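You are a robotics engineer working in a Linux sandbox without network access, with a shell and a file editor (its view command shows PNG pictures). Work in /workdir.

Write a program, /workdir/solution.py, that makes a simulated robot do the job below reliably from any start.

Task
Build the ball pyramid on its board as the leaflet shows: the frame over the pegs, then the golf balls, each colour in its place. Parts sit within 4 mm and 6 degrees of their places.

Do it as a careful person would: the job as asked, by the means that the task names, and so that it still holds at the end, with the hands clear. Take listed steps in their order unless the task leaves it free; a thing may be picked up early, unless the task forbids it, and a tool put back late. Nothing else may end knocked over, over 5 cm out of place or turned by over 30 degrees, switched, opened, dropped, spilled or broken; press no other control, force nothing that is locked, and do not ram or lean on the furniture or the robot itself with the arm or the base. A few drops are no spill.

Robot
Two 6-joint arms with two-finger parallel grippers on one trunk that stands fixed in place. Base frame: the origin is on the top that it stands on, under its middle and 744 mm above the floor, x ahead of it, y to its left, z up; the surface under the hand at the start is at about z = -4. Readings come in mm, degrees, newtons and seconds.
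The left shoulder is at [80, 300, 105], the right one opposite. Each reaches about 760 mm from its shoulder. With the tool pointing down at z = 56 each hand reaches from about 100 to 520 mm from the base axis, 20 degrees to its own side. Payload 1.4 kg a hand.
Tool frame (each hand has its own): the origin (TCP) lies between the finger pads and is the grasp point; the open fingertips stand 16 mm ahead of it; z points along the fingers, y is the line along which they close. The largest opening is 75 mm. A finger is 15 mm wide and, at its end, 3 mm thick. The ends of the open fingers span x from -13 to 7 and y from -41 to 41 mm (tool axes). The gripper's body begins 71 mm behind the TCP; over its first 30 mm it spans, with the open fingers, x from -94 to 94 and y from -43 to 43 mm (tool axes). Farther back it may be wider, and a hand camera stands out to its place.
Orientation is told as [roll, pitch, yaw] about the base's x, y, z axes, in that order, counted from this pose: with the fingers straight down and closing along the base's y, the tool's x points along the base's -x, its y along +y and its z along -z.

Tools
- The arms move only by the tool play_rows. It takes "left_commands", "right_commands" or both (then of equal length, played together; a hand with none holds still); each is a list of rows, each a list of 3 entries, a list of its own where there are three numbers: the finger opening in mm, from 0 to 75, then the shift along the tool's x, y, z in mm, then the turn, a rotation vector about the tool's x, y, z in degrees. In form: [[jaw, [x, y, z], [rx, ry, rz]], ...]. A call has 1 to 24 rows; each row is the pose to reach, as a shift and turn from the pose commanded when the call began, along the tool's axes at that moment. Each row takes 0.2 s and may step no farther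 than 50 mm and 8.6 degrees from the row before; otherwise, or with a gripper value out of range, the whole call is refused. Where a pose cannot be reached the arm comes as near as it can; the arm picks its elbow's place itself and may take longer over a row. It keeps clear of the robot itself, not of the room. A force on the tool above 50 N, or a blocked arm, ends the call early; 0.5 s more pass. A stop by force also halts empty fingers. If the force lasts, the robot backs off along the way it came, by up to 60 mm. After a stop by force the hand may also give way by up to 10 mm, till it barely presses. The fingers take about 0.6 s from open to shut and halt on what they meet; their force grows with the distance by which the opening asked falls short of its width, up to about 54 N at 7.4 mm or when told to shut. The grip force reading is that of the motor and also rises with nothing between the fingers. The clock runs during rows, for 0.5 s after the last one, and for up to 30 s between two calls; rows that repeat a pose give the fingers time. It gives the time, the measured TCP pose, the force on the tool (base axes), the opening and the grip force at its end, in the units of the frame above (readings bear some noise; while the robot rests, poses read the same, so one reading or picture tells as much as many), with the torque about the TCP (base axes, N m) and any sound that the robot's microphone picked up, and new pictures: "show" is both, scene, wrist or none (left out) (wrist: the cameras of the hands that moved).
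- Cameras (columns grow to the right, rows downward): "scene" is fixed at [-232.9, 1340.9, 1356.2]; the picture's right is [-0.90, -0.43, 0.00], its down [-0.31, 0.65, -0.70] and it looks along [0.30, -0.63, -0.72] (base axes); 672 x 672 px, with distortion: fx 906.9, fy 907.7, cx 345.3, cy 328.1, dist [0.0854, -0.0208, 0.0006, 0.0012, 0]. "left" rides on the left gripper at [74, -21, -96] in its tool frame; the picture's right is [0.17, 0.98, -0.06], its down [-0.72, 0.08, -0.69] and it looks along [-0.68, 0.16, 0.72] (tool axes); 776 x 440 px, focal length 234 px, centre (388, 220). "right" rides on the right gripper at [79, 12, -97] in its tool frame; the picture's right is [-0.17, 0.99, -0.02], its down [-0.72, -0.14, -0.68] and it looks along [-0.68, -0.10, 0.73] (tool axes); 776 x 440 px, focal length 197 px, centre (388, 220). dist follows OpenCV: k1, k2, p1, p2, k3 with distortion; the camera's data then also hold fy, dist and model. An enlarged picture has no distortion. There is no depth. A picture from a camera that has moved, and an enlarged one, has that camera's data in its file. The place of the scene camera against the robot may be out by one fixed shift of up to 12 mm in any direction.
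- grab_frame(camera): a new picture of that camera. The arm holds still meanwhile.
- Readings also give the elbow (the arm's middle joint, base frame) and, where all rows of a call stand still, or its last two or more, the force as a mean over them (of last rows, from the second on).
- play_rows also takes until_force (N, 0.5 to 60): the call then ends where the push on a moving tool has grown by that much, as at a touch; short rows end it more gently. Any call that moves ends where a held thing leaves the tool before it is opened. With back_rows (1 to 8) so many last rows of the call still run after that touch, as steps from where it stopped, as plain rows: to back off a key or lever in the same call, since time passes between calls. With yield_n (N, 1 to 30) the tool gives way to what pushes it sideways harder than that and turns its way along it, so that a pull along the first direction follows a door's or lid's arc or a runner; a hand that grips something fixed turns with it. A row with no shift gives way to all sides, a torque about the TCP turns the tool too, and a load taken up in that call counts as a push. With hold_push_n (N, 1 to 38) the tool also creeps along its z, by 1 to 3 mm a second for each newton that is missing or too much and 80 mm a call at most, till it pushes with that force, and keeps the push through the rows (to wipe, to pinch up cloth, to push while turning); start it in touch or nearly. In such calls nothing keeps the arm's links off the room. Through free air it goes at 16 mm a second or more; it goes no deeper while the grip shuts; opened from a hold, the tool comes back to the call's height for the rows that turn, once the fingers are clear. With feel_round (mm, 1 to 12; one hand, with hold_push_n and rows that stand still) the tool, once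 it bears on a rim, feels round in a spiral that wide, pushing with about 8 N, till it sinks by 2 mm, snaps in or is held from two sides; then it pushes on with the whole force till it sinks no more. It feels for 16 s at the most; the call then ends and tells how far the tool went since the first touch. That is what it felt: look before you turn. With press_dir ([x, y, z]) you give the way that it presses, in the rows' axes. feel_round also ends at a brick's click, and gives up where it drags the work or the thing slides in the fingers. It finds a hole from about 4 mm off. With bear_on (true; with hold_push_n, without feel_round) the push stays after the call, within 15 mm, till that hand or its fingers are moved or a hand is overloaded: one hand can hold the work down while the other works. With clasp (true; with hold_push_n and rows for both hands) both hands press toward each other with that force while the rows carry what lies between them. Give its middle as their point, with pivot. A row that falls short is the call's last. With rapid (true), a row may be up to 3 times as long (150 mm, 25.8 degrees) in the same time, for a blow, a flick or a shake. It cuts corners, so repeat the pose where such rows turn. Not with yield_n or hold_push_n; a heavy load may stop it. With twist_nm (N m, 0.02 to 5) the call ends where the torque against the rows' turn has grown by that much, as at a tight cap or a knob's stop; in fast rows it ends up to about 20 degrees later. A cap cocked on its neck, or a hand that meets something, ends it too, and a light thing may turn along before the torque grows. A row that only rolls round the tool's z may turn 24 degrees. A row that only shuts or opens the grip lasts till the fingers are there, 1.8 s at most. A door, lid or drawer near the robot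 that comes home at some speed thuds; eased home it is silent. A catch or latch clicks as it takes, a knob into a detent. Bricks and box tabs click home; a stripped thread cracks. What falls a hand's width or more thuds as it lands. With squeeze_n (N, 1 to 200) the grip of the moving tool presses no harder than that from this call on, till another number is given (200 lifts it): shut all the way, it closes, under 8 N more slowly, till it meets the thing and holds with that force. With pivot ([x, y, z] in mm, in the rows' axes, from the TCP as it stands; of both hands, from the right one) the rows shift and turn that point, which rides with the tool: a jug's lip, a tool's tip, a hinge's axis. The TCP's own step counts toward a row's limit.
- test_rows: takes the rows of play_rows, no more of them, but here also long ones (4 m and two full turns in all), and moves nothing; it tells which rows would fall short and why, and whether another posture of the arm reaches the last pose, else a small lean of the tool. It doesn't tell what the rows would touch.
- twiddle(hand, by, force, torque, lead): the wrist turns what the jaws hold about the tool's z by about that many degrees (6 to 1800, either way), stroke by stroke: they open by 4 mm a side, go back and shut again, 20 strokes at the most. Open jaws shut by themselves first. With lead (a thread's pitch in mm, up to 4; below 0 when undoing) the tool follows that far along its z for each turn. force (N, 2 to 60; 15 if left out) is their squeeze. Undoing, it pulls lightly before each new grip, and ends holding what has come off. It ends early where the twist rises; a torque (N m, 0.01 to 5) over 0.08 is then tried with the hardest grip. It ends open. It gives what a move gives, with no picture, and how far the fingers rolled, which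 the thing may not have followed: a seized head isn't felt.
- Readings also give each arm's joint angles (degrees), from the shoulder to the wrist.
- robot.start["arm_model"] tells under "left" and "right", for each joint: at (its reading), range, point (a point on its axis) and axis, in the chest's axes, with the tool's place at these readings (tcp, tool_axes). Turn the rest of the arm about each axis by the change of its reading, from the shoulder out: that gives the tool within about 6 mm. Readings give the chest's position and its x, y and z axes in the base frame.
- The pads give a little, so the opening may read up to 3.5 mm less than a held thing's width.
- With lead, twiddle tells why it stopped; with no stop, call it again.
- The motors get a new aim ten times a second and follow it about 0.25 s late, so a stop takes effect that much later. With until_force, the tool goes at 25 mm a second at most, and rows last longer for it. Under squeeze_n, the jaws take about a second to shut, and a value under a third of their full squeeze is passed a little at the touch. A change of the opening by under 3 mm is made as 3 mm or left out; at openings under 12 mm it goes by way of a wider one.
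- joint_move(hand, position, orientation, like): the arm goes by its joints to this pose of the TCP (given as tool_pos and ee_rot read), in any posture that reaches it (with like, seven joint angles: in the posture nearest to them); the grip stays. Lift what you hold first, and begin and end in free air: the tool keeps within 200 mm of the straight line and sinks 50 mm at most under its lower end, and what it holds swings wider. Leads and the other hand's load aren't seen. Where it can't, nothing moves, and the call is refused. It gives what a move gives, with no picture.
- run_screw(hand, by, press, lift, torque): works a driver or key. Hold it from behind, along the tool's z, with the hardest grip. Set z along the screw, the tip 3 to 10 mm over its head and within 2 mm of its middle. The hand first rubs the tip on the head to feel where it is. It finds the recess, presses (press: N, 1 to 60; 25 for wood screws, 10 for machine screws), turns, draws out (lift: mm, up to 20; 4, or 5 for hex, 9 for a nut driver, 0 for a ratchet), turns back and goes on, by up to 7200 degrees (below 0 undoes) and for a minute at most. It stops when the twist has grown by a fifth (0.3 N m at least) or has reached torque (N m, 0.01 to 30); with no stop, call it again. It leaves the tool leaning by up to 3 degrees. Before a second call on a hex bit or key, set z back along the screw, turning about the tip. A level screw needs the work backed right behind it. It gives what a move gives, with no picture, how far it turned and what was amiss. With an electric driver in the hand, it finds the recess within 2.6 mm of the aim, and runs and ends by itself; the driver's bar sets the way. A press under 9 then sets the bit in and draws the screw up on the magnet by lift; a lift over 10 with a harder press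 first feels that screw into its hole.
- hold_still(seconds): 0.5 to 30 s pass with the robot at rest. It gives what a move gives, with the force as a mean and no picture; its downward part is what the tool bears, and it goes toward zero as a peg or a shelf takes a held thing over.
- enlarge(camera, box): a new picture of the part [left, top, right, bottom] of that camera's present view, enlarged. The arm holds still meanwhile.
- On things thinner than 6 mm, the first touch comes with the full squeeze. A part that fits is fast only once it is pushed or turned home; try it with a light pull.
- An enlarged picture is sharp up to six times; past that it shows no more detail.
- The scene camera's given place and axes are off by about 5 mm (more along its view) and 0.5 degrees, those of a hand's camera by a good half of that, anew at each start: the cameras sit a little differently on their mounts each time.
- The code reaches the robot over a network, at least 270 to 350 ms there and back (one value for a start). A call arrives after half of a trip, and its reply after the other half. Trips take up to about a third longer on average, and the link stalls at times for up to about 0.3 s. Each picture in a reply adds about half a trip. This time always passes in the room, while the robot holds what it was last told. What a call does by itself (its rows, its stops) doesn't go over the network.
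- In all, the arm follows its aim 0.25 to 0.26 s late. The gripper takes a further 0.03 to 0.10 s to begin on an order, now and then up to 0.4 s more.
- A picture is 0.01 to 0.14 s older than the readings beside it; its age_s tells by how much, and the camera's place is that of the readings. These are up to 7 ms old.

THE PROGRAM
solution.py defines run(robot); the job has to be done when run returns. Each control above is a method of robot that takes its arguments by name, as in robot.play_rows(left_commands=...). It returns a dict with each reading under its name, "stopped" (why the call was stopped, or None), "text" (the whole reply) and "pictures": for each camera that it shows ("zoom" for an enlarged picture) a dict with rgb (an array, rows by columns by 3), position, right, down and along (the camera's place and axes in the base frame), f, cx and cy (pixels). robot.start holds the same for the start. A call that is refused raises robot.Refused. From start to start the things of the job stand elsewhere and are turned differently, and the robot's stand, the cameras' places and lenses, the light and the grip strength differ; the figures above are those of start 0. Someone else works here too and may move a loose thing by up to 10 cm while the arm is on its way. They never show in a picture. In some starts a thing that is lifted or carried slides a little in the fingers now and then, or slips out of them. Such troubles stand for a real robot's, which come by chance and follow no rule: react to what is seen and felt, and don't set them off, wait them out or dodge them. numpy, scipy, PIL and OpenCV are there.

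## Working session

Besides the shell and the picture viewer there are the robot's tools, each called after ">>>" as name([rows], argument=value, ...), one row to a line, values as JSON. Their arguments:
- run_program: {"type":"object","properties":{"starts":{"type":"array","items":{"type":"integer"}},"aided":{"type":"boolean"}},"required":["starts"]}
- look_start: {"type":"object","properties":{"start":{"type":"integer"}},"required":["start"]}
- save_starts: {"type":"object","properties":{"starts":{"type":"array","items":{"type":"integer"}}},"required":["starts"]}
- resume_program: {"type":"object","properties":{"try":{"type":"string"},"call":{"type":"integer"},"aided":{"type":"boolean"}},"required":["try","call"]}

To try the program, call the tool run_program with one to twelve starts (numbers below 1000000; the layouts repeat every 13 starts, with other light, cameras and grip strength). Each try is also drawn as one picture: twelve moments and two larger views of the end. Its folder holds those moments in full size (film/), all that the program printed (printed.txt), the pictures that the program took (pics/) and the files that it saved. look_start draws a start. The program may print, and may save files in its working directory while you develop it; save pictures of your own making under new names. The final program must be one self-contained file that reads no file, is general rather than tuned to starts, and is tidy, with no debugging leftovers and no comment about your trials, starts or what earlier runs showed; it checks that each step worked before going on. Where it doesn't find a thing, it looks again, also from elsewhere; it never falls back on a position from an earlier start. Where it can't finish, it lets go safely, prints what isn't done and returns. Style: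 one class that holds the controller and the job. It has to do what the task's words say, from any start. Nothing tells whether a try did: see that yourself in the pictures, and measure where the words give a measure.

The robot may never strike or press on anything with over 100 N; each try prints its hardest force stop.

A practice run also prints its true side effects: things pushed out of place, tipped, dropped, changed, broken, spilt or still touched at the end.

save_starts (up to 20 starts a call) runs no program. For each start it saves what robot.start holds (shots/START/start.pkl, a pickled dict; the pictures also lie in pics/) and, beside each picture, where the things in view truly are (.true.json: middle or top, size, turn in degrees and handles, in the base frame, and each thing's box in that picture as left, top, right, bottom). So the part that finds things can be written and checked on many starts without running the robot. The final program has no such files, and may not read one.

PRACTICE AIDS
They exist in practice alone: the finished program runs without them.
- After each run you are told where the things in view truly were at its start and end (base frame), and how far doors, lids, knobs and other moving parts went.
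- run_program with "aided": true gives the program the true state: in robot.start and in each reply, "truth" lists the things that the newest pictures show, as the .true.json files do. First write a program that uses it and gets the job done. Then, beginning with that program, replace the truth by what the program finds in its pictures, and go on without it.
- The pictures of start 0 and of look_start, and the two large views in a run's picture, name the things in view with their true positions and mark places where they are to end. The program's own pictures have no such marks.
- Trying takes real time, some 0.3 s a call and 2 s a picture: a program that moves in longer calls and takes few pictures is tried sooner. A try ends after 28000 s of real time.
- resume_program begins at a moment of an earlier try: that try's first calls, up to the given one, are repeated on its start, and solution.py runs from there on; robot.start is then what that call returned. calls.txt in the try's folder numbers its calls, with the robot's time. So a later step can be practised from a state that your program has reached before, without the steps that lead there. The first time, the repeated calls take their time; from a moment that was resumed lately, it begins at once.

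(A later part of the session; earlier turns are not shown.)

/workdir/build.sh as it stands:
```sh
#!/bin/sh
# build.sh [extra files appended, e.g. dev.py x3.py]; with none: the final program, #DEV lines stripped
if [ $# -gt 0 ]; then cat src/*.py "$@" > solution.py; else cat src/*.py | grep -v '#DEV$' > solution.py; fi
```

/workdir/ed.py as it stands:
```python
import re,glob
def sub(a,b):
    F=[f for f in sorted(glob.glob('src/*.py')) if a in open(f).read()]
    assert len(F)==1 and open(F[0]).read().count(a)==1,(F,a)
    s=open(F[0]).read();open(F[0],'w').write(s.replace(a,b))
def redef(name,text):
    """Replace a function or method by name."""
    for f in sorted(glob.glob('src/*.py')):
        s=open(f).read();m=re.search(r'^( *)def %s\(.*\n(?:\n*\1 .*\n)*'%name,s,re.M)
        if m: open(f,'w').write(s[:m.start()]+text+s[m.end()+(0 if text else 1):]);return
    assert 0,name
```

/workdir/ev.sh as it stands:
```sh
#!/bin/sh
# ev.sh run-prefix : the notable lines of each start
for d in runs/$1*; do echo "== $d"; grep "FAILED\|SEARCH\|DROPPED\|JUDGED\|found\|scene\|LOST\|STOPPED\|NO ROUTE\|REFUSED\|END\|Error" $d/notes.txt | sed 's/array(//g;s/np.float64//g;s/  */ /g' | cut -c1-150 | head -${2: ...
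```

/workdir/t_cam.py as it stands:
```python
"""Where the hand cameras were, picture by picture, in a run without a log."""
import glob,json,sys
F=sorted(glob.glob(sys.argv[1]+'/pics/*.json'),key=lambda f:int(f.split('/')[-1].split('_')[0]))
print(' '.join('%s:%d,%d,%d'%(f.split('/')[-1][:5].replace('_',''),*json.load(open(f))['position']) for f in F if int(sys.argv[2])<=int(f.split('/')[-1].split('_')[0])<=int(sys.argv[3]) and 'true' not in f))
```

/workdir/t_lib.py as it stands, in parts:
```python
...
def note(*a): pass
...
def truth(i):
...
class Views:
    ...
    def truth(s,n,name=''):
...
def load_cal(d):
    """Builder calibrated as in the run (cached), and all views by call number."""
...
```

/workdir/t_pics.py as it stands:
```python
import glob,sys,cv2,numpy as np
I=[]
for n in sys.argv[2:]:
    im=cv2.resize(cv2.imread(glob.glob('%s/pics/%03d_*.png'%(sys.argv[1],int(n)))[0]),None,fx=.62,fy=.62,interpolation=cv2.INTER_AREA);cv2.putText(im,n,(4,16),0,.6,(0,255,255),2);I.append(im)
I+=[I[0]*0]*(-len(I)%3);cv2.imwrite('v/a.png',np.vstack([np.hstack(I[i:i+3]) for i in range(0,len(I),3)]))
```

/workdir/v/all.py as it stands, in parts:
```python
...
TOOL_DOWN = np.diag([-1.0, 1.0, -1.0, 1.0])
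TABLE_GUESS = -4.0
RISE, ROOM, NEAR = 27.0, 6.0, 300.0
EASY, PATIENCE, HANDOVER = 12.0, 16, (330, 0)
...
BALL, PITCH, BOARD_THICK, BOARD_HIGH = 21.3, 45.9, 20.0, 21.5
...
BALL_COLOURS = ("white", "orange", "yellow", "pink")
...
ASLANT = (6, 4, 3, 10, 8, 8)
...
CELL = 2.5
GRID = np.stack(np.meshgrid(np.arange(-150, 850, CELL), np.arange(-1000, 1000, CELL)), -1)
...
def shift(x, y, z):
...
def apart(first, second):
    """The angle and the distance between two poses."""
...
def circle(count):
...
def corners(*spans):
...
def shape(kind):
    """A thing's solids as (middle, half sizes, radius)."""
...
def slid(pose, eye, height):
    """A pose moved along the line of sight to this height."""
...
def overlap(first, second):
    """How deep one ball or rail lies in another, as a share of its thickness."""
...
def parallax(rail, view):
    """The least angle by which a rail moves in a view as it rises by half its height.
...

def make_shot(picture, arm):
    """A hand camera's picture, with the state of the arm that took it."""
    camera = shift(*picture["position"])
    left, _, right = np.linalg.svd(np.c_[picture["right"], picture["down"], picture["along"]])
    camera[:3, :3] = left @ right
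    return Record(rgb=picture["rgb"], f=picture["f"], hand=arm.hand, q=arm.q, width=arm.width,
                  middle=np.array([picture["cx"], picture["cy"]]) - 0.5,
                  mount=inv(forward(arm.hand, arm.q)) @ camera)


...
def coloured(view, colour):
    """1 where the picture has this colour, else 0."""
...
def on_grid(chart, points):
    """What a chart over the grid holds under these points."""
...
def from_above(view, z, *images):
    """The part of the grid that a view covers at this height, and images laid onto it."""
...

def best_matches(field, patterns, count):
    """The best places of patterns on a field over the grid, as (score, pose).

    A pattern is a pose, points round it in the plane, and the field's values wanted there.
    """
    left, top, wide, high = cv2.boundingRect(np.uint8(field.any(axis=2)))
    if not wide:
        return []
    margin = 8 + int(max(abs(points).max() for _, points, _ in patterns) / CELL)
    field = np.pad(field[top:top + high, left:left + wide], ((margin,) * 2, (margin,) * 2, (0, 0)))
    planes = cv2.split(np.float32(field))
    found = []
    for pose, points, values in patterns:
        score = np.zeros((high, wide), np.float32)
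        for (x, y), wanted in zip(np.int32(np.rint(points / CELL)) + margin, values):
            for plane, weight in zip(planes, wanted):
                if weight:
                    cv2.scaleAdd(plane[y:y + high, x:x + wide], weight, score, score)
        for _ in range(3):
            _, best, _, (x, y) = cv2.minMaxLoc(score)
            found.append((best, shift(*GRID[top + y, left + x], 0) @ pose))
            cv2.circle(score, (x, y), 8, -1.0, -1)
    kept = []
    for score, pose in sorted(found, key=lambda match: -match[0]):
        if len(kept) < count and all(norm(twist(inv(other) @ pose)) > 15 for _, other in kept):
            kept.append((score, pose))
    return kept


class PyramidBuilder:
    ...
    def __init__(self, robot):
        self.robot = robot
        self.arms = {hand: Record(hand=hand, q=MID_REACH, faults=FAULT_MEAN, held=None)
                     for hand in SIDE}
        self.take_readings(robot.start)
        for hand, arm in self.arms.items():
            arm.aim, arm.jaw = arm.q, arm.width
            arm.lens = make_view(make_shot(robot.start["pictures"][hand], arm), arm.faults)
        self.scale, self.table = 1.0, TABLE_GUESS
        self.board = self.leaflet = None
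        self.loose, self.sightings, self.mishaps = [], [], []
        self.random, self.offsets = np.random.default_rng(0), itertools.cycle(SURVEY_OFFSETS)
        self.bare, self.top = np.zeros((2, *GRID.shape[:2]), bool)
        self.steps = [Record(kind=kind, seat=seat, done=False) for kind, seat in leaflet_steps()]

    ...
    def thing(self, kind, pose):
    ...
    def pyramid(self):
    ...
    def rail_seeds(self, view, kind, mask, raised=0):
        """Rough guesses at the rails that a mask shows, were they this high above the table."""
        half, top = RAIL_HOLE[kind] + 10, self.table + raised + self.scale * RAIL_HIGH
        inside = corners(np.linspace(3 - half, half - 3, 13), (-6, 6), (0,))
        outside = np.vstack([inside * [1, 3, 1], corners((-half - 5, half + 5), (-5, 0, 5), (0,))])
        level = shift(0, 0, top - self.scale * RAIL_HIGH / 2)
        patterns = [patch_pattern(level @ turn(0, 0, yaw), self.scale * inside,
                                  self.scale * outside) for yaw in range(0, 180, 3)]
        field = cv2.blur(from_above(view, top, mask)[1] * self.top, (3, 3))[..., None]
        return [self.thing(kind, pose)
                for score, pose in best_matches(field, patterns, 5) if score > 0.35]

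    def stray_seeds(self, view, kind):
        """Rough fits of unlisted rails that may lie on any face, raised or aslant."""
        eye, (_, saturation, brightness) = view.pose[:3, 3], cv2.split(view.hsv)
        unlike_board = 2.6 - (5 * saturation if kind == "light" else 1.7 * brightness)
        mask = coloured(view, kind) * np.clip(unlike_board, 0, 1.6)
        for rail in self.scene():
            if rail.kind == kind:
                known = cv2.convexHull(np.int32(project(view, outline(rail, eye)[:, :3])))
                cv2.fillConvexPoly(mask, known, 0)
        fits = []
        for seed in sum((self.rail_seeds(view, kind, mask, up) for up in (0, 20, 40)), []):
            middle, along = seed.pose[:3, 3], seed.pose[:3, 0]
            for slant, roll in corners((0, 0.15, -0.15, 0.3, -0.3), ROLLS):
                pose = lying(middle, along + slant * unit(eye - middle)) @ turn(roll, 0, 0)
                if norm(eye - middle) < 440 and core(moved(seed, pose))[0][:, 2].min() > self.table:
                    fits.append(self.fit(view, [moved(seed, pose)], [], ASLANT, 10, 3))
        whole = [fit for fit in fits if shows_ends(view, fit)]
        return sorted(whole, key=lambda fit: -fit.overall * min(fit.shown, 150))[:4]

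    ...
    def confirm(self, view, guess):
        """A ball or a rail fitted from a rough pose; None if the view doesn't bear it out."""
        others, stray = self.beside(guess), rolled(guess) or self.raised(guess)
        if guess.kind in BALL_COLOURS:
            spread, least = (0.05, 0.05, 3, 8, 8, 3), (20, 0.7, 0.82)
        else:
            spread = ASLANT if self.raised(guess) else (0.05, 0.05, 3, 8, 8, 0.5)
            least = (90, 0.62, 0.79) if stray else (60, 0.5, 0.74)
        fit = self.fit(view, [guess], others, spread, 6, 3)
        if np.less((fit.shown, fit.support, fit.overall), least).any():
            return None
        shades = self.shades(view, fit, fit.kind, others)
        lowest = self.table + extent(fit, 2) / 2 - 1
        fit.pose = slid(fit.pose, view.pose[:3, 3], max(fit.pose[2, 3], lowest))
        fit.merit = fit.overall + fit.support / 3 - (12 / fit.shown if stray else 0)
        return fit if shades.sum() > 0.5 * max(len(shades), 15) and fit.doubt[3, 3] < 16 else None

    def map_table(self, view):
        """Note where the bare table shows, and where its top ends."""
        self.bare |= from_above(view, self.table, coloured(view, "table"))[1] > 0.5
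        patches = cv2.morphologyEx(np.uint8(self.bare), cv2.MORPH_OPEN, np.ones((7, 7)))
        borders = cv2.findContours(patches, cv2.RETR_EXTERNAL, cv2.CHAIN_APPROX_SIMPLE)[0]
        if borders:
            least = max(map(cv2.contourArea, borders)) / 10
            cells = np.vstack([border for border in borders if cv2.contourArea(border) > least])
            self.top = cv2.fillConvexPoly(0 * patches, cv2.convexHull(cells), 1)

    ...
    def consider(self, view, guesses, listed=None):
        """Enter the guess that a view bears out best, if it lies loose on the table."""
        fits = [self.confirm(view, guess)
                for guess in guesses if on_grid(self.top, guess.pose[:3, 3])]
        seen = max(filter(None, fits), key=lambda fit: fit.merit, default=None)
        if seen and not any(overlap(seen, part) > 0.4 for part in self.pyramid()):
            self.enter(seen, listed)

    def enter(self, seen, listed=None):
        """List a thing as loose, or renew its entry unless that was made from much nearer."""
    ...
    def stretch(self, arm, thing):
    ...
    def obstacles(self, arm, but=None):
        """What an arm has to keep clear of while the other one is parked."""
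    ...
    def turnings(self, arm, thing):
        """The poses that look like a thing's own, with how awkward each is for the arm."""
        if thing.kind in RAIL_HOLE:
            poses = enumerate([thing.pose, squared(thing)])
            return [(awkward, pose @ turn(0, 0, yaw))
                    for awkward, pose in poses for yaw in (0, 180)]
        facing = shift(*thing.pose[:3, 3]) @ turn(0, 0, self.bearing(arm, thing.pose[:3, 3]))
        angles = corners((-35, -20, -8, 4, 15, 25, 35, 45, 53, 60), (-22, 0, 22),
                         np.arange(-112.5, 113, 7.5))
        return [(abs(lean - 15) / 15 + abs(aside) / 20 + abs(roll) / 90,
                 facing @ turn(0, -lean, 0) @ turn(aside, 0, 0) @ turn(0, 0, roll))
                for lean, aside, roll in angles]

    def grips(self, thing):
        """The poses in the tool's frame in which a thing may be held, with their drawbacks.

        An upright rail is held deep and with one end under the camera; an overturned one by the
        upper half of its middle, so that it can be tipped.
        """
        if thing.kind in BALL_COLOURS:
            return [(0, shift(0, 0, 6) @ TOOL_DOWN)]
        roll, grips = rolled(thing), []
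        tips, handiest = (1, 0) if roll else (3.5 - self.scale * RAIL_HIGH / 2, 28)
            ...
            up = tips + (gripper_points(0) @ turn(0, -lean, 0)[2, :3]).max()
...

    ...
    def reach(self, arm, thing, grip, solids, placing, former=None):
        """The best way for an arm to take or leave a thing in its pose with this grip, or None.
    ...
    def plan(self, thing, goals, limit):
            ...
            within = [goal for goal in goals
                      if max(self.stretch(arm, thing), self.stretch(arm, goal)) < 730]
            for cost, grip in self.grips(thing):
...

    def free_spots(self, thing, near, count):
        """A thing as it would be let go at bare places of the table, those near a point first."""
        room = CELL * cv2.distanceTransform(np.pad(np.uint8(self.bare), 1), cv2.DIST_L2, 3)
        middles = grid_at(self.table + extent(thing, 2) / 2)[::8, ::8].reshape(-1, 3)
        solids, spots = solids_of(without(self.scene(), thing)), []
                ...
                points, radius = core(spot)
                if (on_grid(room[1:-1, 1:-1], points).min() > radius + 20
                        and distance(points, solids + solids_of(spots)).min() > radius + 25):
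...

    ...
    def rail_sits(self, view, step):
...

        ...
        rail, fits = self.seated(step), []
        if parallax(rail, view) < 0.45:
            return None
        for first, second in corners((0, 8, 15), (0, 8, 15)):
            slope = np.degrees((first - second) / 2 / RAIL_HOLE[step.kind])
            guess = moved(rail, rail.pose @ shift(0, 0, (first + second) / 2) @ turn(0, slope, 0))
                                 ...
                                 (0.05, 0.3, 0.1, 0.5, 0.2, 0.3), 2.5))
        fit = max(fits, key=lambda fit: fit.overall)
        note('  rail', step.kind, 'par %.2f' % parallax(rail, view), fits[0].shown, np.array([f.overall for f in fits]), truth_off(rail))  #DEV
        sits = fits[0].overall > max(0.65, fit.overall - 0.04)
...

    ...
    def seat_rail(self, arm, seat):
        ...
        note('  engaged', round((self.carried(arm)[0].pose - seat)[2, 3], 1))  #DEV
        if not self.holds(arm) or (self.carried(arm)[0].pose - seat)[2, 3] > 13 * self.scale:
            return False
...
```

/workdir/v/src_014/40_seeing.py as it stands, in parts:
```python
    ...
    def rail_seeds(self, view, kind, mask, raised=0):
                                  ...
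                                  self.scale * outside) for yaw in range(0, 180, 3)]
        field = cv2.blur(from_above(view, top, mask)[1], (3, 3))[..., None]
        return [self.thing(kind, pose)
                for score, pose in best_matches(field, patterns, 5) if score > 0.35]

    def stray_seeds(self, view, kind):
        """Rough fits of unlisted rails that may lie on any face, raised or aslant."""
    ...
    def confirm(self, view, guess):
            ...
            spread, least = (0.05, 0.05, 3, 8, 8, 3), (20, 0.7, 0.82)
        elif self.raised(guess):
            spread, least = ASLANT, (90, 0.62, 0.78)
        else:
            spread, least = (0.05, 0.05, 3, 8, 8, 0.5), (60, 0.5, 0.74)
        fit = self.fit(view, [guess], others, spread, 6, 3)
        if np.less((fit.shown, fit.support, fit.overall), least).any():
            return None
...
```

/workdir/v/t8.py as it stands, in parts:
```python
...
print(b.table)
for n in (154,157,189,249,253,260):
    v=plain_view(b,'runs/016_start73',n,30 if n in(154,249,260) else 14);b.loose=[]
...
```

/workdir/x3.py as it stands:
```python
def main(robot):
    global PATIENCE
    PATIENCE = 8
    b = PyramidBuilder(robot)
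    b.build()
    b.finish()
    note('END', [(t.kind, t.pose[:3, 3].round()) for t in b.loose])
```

```bash
cd /workdir && cat > v/e10.py <<'E'
from ed import *
sub('''def best_matches(field, patterns, count):
    """The best places of patterns on a field over the grid, as (score, pose).
''','''def best_matches(field, patterns, count, allowed=1):
    """The best of the allowed places for patterns on a field over the grid, as (score, pose).
''')
sub('''    field = np.pad(field[top:top + high, left:left + wide], ((margin,) * 2, (margin,) * 2, (0, 0)))
    planes = cv2.split(np.float32(field))
''','''    window = np.s_[top:top + high, left:left + wide]
    planes = [np.pad(plane, margin) for plane in cv2.split(np.float32(field[window]))]
''')
sub('''        for _ in range(3):
            _, best, _, (x, y) = cv2.minMaxLoc(score)
''','''        score *= np.broadcast_to(allowed, GRID.shape[:2])[window]
        for _ in range(3):
            _, best, _, (x, y) = cv2.minMaxLoc(score)
''')
sub('''        field = cv2.blur(from_above(view, top, mask)[1] * self.top, (3, 3))[..., None]
        return [self.thing(kind, pose)
                for score, pose in best_matches(field, patterns, 5) if score > 0.35]
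''','''        field = cv2.blur(from_above(view, top, mask)[1], (3, 3))[..., None]
        inland = cv2.erode(self.top, np.ones((9 + raised // 2,) * 2))
        return [self.thing(kind, pose)
                for score, pose in best_matches(field, patterns, 5, inland) if score > 0.35]
''')
sub('self.bare, self.top = np.zeros((2, *GRID.shape[:2]), bool)','self.bare, self.top = np.zeros((2, *GRID.shape[:2]), np.uint8)')
sub('cv2.morphologyEx(np.uint8(self.bare), cv2.MORPH_OPEN','cv2.morphologyEx(self.bare, cv2.MORPH_OPEN')
sub('np.clip(unlike_board, 0, 1.6)','np.clip(unlike_board, 0, 1.2)')
sub('''        room = CELL * cv2.distanceTransform(np.pad(np.uint8(self.bare), 1), cv2.DIST_L2, 3)
''','''        inland = cv2.erode(self.top, np.ones((25, 25)), borderValue=0)
        room = CELL * cv2.distanceTransform(self.bare & inland, cv2.DIST_L2, 3)
''')
sub('on_grid(room[1:-1, 1:-1], points)','on_grid(room, points)')
# far balls
sub('''                         np.arange(-112.5, 113, 7.5))
''','''                         np.arange(-112.5, 113, 7.5))
        if self.stretch(arm, thing) > FAR:
            angles = np.vstack([angles, corners(range(46, 63, 2), (-9, 0, 9), range(-48, 49, 4))])
''')
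sub('RISE, ROOM, NEAR = 27.0, 6.0, 300.0','RISE, ROOM, NEAR, FAR, OUT_OF_REACH = 27.0, 6.0, 300.0, 620.0, 740.0')
sub('self.stretch(arm, goal)) < 730]','self.stretch(arm, goal)) < OUT_OF_REACH]')
sub('''            return [(0, shift(0, 0, 6) @ TOOL_DOWN)]
''','''            return [(0, shift(0, 0, 6) @ TOOL_DOWN), (8, shift(2, 0, 10) @ TOOL_DOWN)]
''')
sub('''        An upright rail is held deep and with one end under the camera; an overturned one by the
        upper half of its middle, so that it can be tipped.
''','''        A ball that is hard to reach is held by the very tips.  An upright rail is held deep and
        with one end under the camera; an overturned one by the upper half of its middle, so that
        it can be tipped.
''')
# ghosts
sub('''        if seen and not any(overlap(seen, part) > 0.4 for part in self.pyramid()):
            self.enter(seen, listed)
''','''        if seen and not any(overlap(seen, part) > 0.4 or in_line(view, seen, part)
                            for part in self.pyramid()):
            self.enter(seen, listed)
''')
sub('''def make_shot(picture, arm):
''','''def in_line(view, ball, other):
    """Whether two things may be one ball, seen at two depths."""
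    level = slid(ball.pose, view.pose[:3, 3], other.pose[2, 3])
    return ball.kind == other.kind in BALL_COLOURS and apart(level, other.pose)[1] < BALL / 2


def make_shot(picture, arm):
''')
sub('''[2, 3] > 13 * self.scale:''','''[2, 3] > 9.7 * self.scale:''')
sub('''        if parallax(rail, view) < 0.45:
            return None
''','')
sub('''        fit = max(fits, key=lambda fit: fit.overall)
        note('  rail',''','''        if parallax(rail, view) < 0.45:
            return False if fits[0].shown > 90 and fits[0].overall < 0.4 else None
        fit = max(fits, key=lambda fit: fit.overall)
        note('  rail',''')
E
./py v/e10.py && ./py v/t7.py | head -15
```

```text
154 [(array([216., 293.,   1.]), -90)]
157 []
159 []
163 [(array([213., 295.,   2.]), -90)]
187 []
189 [(array([217., 299.,  16.]), -90)]
192 []
220 []
222 []
224 [(array([220., 299.,  27.]), -90)]
249 []
253 [(array([216., 300.,   9.]), -90)]
255 []
257 [(array([220., 303.,  16.]), -90)]
260 [(array([214., 298.,   7.]), -90)]
```

```bash
cd /workdir && sed -i 's/for n in (154,157,189,249,253,260)/for n in (157,159,187,189,249,255)/' v/t8.py && ./py v/t8.py | sed 's/array(//g;s/  */ /g'
```

```text
-8.626281790066024
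157 [([213., 296., 2.]), -90, 0.8, 220), ([213., 296., 2.]), -90, 0.79, 219), ([215., 312., -31.]), 0, 0.7, 211), ([219., 315., -33.]), 0, 0.69, 211)]
 flat [([213., 296., 1.]), -90, 0.8, 0.54, 220), ([213., 296., 1.]), -90, 0.8, 0.55, 220)]
 loose [([213., 296., 1.]), -90, 0.8, 0.55, 220), ([213., 296., 1.]), -90, 0.8, 0.55, 220)]
159 [([213., 309., -16.]), 90, 0.87, 260), ([210., 290., 4.]), -90, 0.81, 216), ([210., 291., 4.]), -90, 0.81, 216), ([211., 293., 2.]), -90, 0.81, 217)]
 flat [([212., 293., 1.]), -90, 0.82, 0.57, 217), ([212., 293., 1.]), -90, 0.82, 0.56, 217)]
 loose [([212., 294., -0.]), -90, 0.81, 0.56, 217), ([212., 294., -0.]), -90, 0.81, 0.56, 217)]
187 []
 flat []
 loose []
189 [([221., 299., 29.]), -90, 0.86, 232), ([214., 298., 10.]), -90, 0.85, 232), ([219., 299., 25.]), -90, 0.85, 228), ([218., 299., 19.]), -90, 0.84, 230)]
 flat [([213., 299., 2.]), -90, 0.8, 0.48, 231), ([213., 299., 2.]), -90, 0.79, 0.48, 231)]
 loose [([214., 299., 4.]), -90, 0.84, 0.49, 231), ([214., 299., 4.]), -90, 0.84, 0.49, 231)]
249 [([205., 369., 18.]), -90, 0.69, 159), ([212., 368., 19.]), -90, 0.68, 155), ([210., 369., 18.]), -90, 0.66, 171), ([206., 349., 42.]), 90, 0.66, 159)]
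 flat [([207., 377., -1.]), 0, 0.25, 0.05, 151), ([211., 377., -1.]), 0, 0.24, 0.03, 156)]
 loose [([205., 376., 1.]), 0, 0.25, 0.06, 146), ([211., 378., -2.]), 0, 0.23, 0.03, 161)]
255 [([219., 340., 11.]), 0, 0.63, 235), ([211., 320., 26.]), 0, 0.63, 235), ([269., 312., 30.]), 0, 0.62, 197), ([214., 312., 53.]), 180, 0.62, 222)]
 flat [([214., 360., 1.]), 90, 0.26, 0.14, 214), ([214., 360., 1.]), 90, 0.25, 0.13, 215)]
 loose [([230., 385., 2.]), -90, 0.26, 0.15, 201), ([230., 386., 1.]), -90, 0.25, 0.15, 201)]
```

View /workdir/v/a.png

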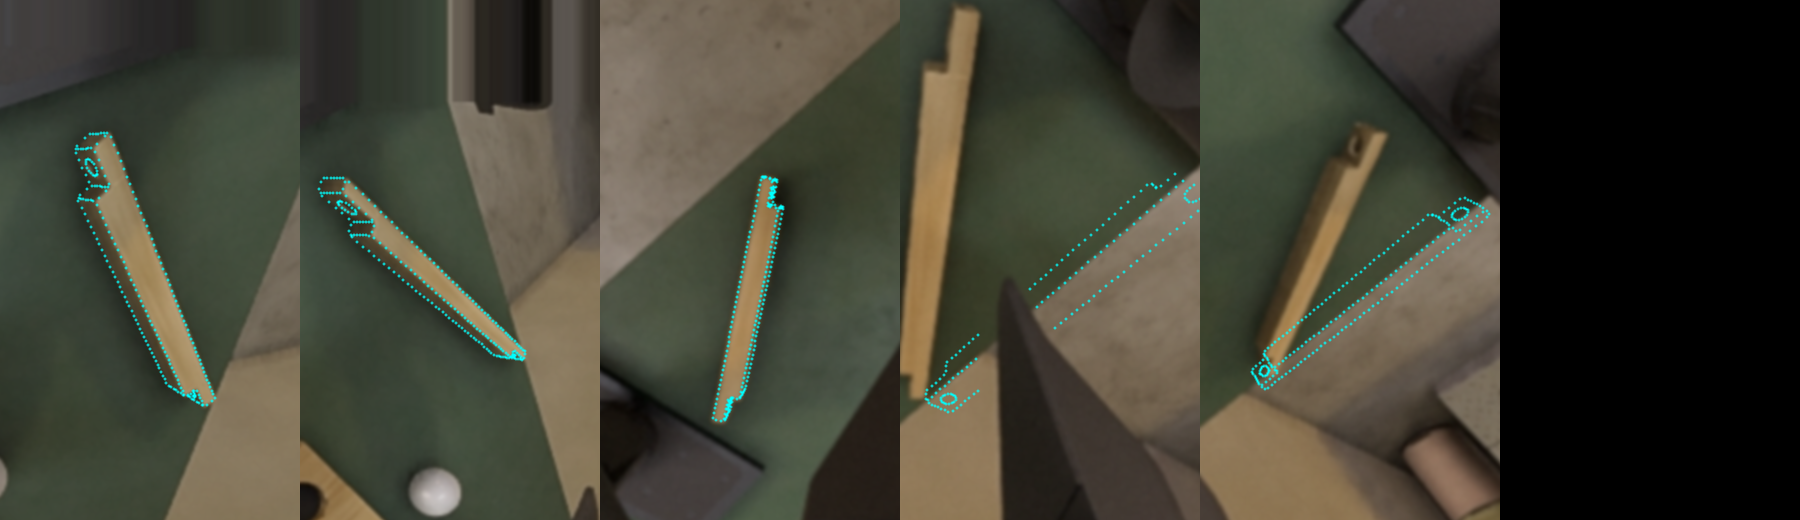

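```bash
cd /workdir && cat > v/e11.py <<'E'
from ed import *
sub('''        unlike_board = 2.6 - (5 * saturation if kind == "light" else 1.7 * brightness)
        mask = coloured(view, kind) * np.clip(unlike_board, 0, 1.2)
''','''        likeness = 5 * saturation if kind == "light" else 1.7 * brightness
        mask, unlike_board = coloured(view, kind), np.clip(2.6 - likeness, 0, 1.6)
''')
sub('''        fits = []
        for seed in sum((self.rail_seeds(view, kind, mask, up) for up in (0, 20, 40)), []):
''','''        seeds, fits = self.rail_seeds(view, kind, mask), []
        for raised in (20, 40):
            seeds += self.rail_seeds(view, kind, mask * unlike_board, raised)
        for seed in seeds:
''')
sub('''        else:
            spread = ASLANT if self.raised(guess) else (0.05, 0.05, 3, 8, 8, 0.5)
            least = (90, 0.62, 0.79) if stray else (60, 0.5, 0.74)
''','''        elif self.raised(guess):
            spread, least = ASLANT, (90, 0.62, 0.79)
        else:
            spread = (0.05, 0.05, 3, 8, 8, 0.5)
            least = (90, 0.47, 0.78) if stray else (60, 0.5, 0.74)
''')
E
./py v/e11.py && ./py v/t7.py | head -15 | sed 's/array(//g;s/  */ /g' | tr '\n' ' '; time OMP_NUM_THREADS=1 ./py t_stray.py
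```

```text
154 [] 157 [([213., 296., 2.]), -90)] 159 [([212., 293., 1.]), -90)] 163 [([213., 295., 2.]), -90)] 187 [([215., 296., 6.]), -90)] 189 [([219., 299., 25.]), -90)] 192 [] 220 [] 222 [([214., 296., 6.]), -90)] 224 [([220., 299., 27.]), -90)] 249 [([213., 296., 10.]), -90)] 253 [([216., 300., 9.]), -90)] 255 [([214., 298., 2.]), -90)] 257 [([220., 303., 16.]), -90)] 260 [([214., 298., 8.]), -90)] runs/014_start52 56:3/3 68:1/2
runs/014_start53 61:2/2 83:0/0 141:1/1 180:0/0 182:1/1 219:0/0 221:0/0 223:0/0 226:0/0
runs/014_start55 85:2/2 100:2/2 115:0/0
runs/014_start54 63:1/1 65:0/2F 118:0/0 120:0/0 123:2/2 135:0/1F 140:0/0
runs/014_start57 65:3/3 67:1/1 69:2/2 71:3/3 111:2/2
runs/014_start56 61:0/0 64:1/2 96:1/1 111:1/1 125:1/1 141:1/1 180:0/0
runs/014_start62 66:2/2 85:1/2 87:1/1F 90:0/0 104:0/0
runs/014_start61 66:2/2 87:1/1 100:2/2 102:1/1 127:0/0 139:0/1 141:1/1 144:1/2 147:1/1
[52 44  3]
real	6m21.229s
user	10m30.806s
sys	0m3.806s
```

```bash
cd /workdir && cat > t_reach.py <<'E'
from t_lib import *
from multiprocessing import Pool
b,V=load_cal(sys.argv[1]);b.bare[:]=1;b.board.pose=shift(2000,0,0)
def ok(p):
    t=b.thing('white',shift(*p,b.table+b.scale*BALL));best=99
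    for arm in sorted(b.arms.values(),key=lambda a:abs(b.stretch(a,t)-350)):
        if b.stretch(arm,t)<OUT_OF_REACH:
            for c,g in b.grips(t):
                w=b.reach(arm,t,g,b.obstacles(arm,t),False)
                if w: return c+w.cost
    return best
P=[(x,y) for x in range(-60,221,20) for y in range(-560,561,20)]+[(60+r*np.cos(a),s*(300+r*np.sin(a))) for r in range(660,741,10) for a in (-.3,.5) for s in (1,-1)]
t0=time.time()
with Pool(2) as p: C=p.map(ok,P,8)
print(time.time()-t0)
im=np.full((480,820,3),255,np.uint8);at=lambda p:(int(410-p[1]/2),int(420-p[0]/2))
for p,c in zip(P,C): cv2.circle(im,at(p),4,(0,0,255) if c>90 else (0,200,255) if c>8 else (150,230,150),-1)
for i in range(13):
    for t in truth(i):
        if 'golf' in t['name']: cv2.circle(im,at(t['centre']),2,(0,0,0),-1)
cv2.imwrite('v/a.png',im)
E
OMP_NUM_THREADS=1 timeout 570 ./py t_reach.py runs/017_start76
```

```text
417.3128650188446
```

View /workdir/v/a.png

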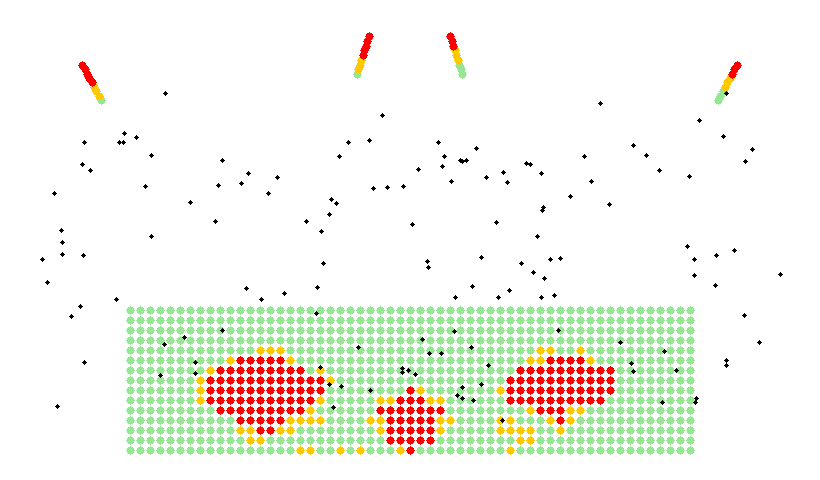

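```bash
cd /workdir && cat > v/t9.py <<'E'
from t_lib import *
from multiprocessing import Pool
def f(d):
    b,V=load_cal(d);b.bare[:]=1;b.board.pose=shift(2000,0,0);out=[]
    def ok(p):
        t=b.thing('white',shift(*p,b.table+b.scale*BALL))
        for c,g in b.grips(t):
            for arm in sorted(b.arms.values(),key=lambda a:abs(b.stretch(a,t)-400)):
                w=b.stretch(arm,t)<OUT_OF_REACH and b.reach(arm,t,g,b.obstacles(arm,t),False)
                if w: return '%s%.0f'%(arm.hand[0],c+w.cost)
        return 'NO'
    print(d,round(b.scale,2),[ok(p) for p in ((106,179),(102,183),(110,184),(106,-179),(70,162),(70,166),(-1,-185),(3,-189),(654,-633),(660,-638),(654,633),(660,638))],flush=True)
with Pool(2) as p: p.map(f,sorted(glob.glob('runs/015_*')),1)
E
OMP_NUM_THREADS=1 timeout 570 ./py v/t9.py
```

```text
runs/015_start59 1.05 ['r5', 'l2', 'r7', 'r2', 'l0', 'l1', 'l4', 'l7', 'r3', 'r6', 'l3', 'l3']
runs/015_start58 0.95 ['r1', 'r3', 'r1', 'l1', 'r4', 'r13', 'r1', 'r2', 'r13', 'r14', 'l12', 'l15']
runs/015_start60 1.01 ['r2', 'r4', 'r2', 'r2', 'r9', 'r12', 'l6', 'l8', 'r8', 'r13', 'l3', 'l5']
runs/015_start64 0.99 ['r4', 'l2', 'r4', 'l2', 'l2', 'l3', 'l10', 'l10', 'r3', 'r8', 'l5', 'l8']
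runs/015_start63 0.93 ['r6', 'l2', 'r7', 'l1', 'l8', 'l19', 'r1', 'r1', 'r4', 'r10', 'l13', 'l17']
runs/015_start66 0.98 ['r1', 'r1', 'r1', 'l2', 'r2', 'r3', 'r2', 'r2', 'r12', 'r15', 'l6', 'l12']
runs/015_start69 1.08 ['r1', 'r1', 'r1', 'l1', 'r2', 'r2', 'l10', 'r3', 'r12', 'r14', 'l7', 'l11']
runs/015_start67 0.96 ['r4', 'r8', 'r6', 'l1', 'l19', 'NO', 'r1', 'r1', 'r5', 'r11', 'l14', 'l18']
```

```bash
cd /workdir; ./build.sh && python3 lint.py | grep -v self; ./build.sh dev.py x3.py
```

```text
UNDEFINED set() 1649 lines
```

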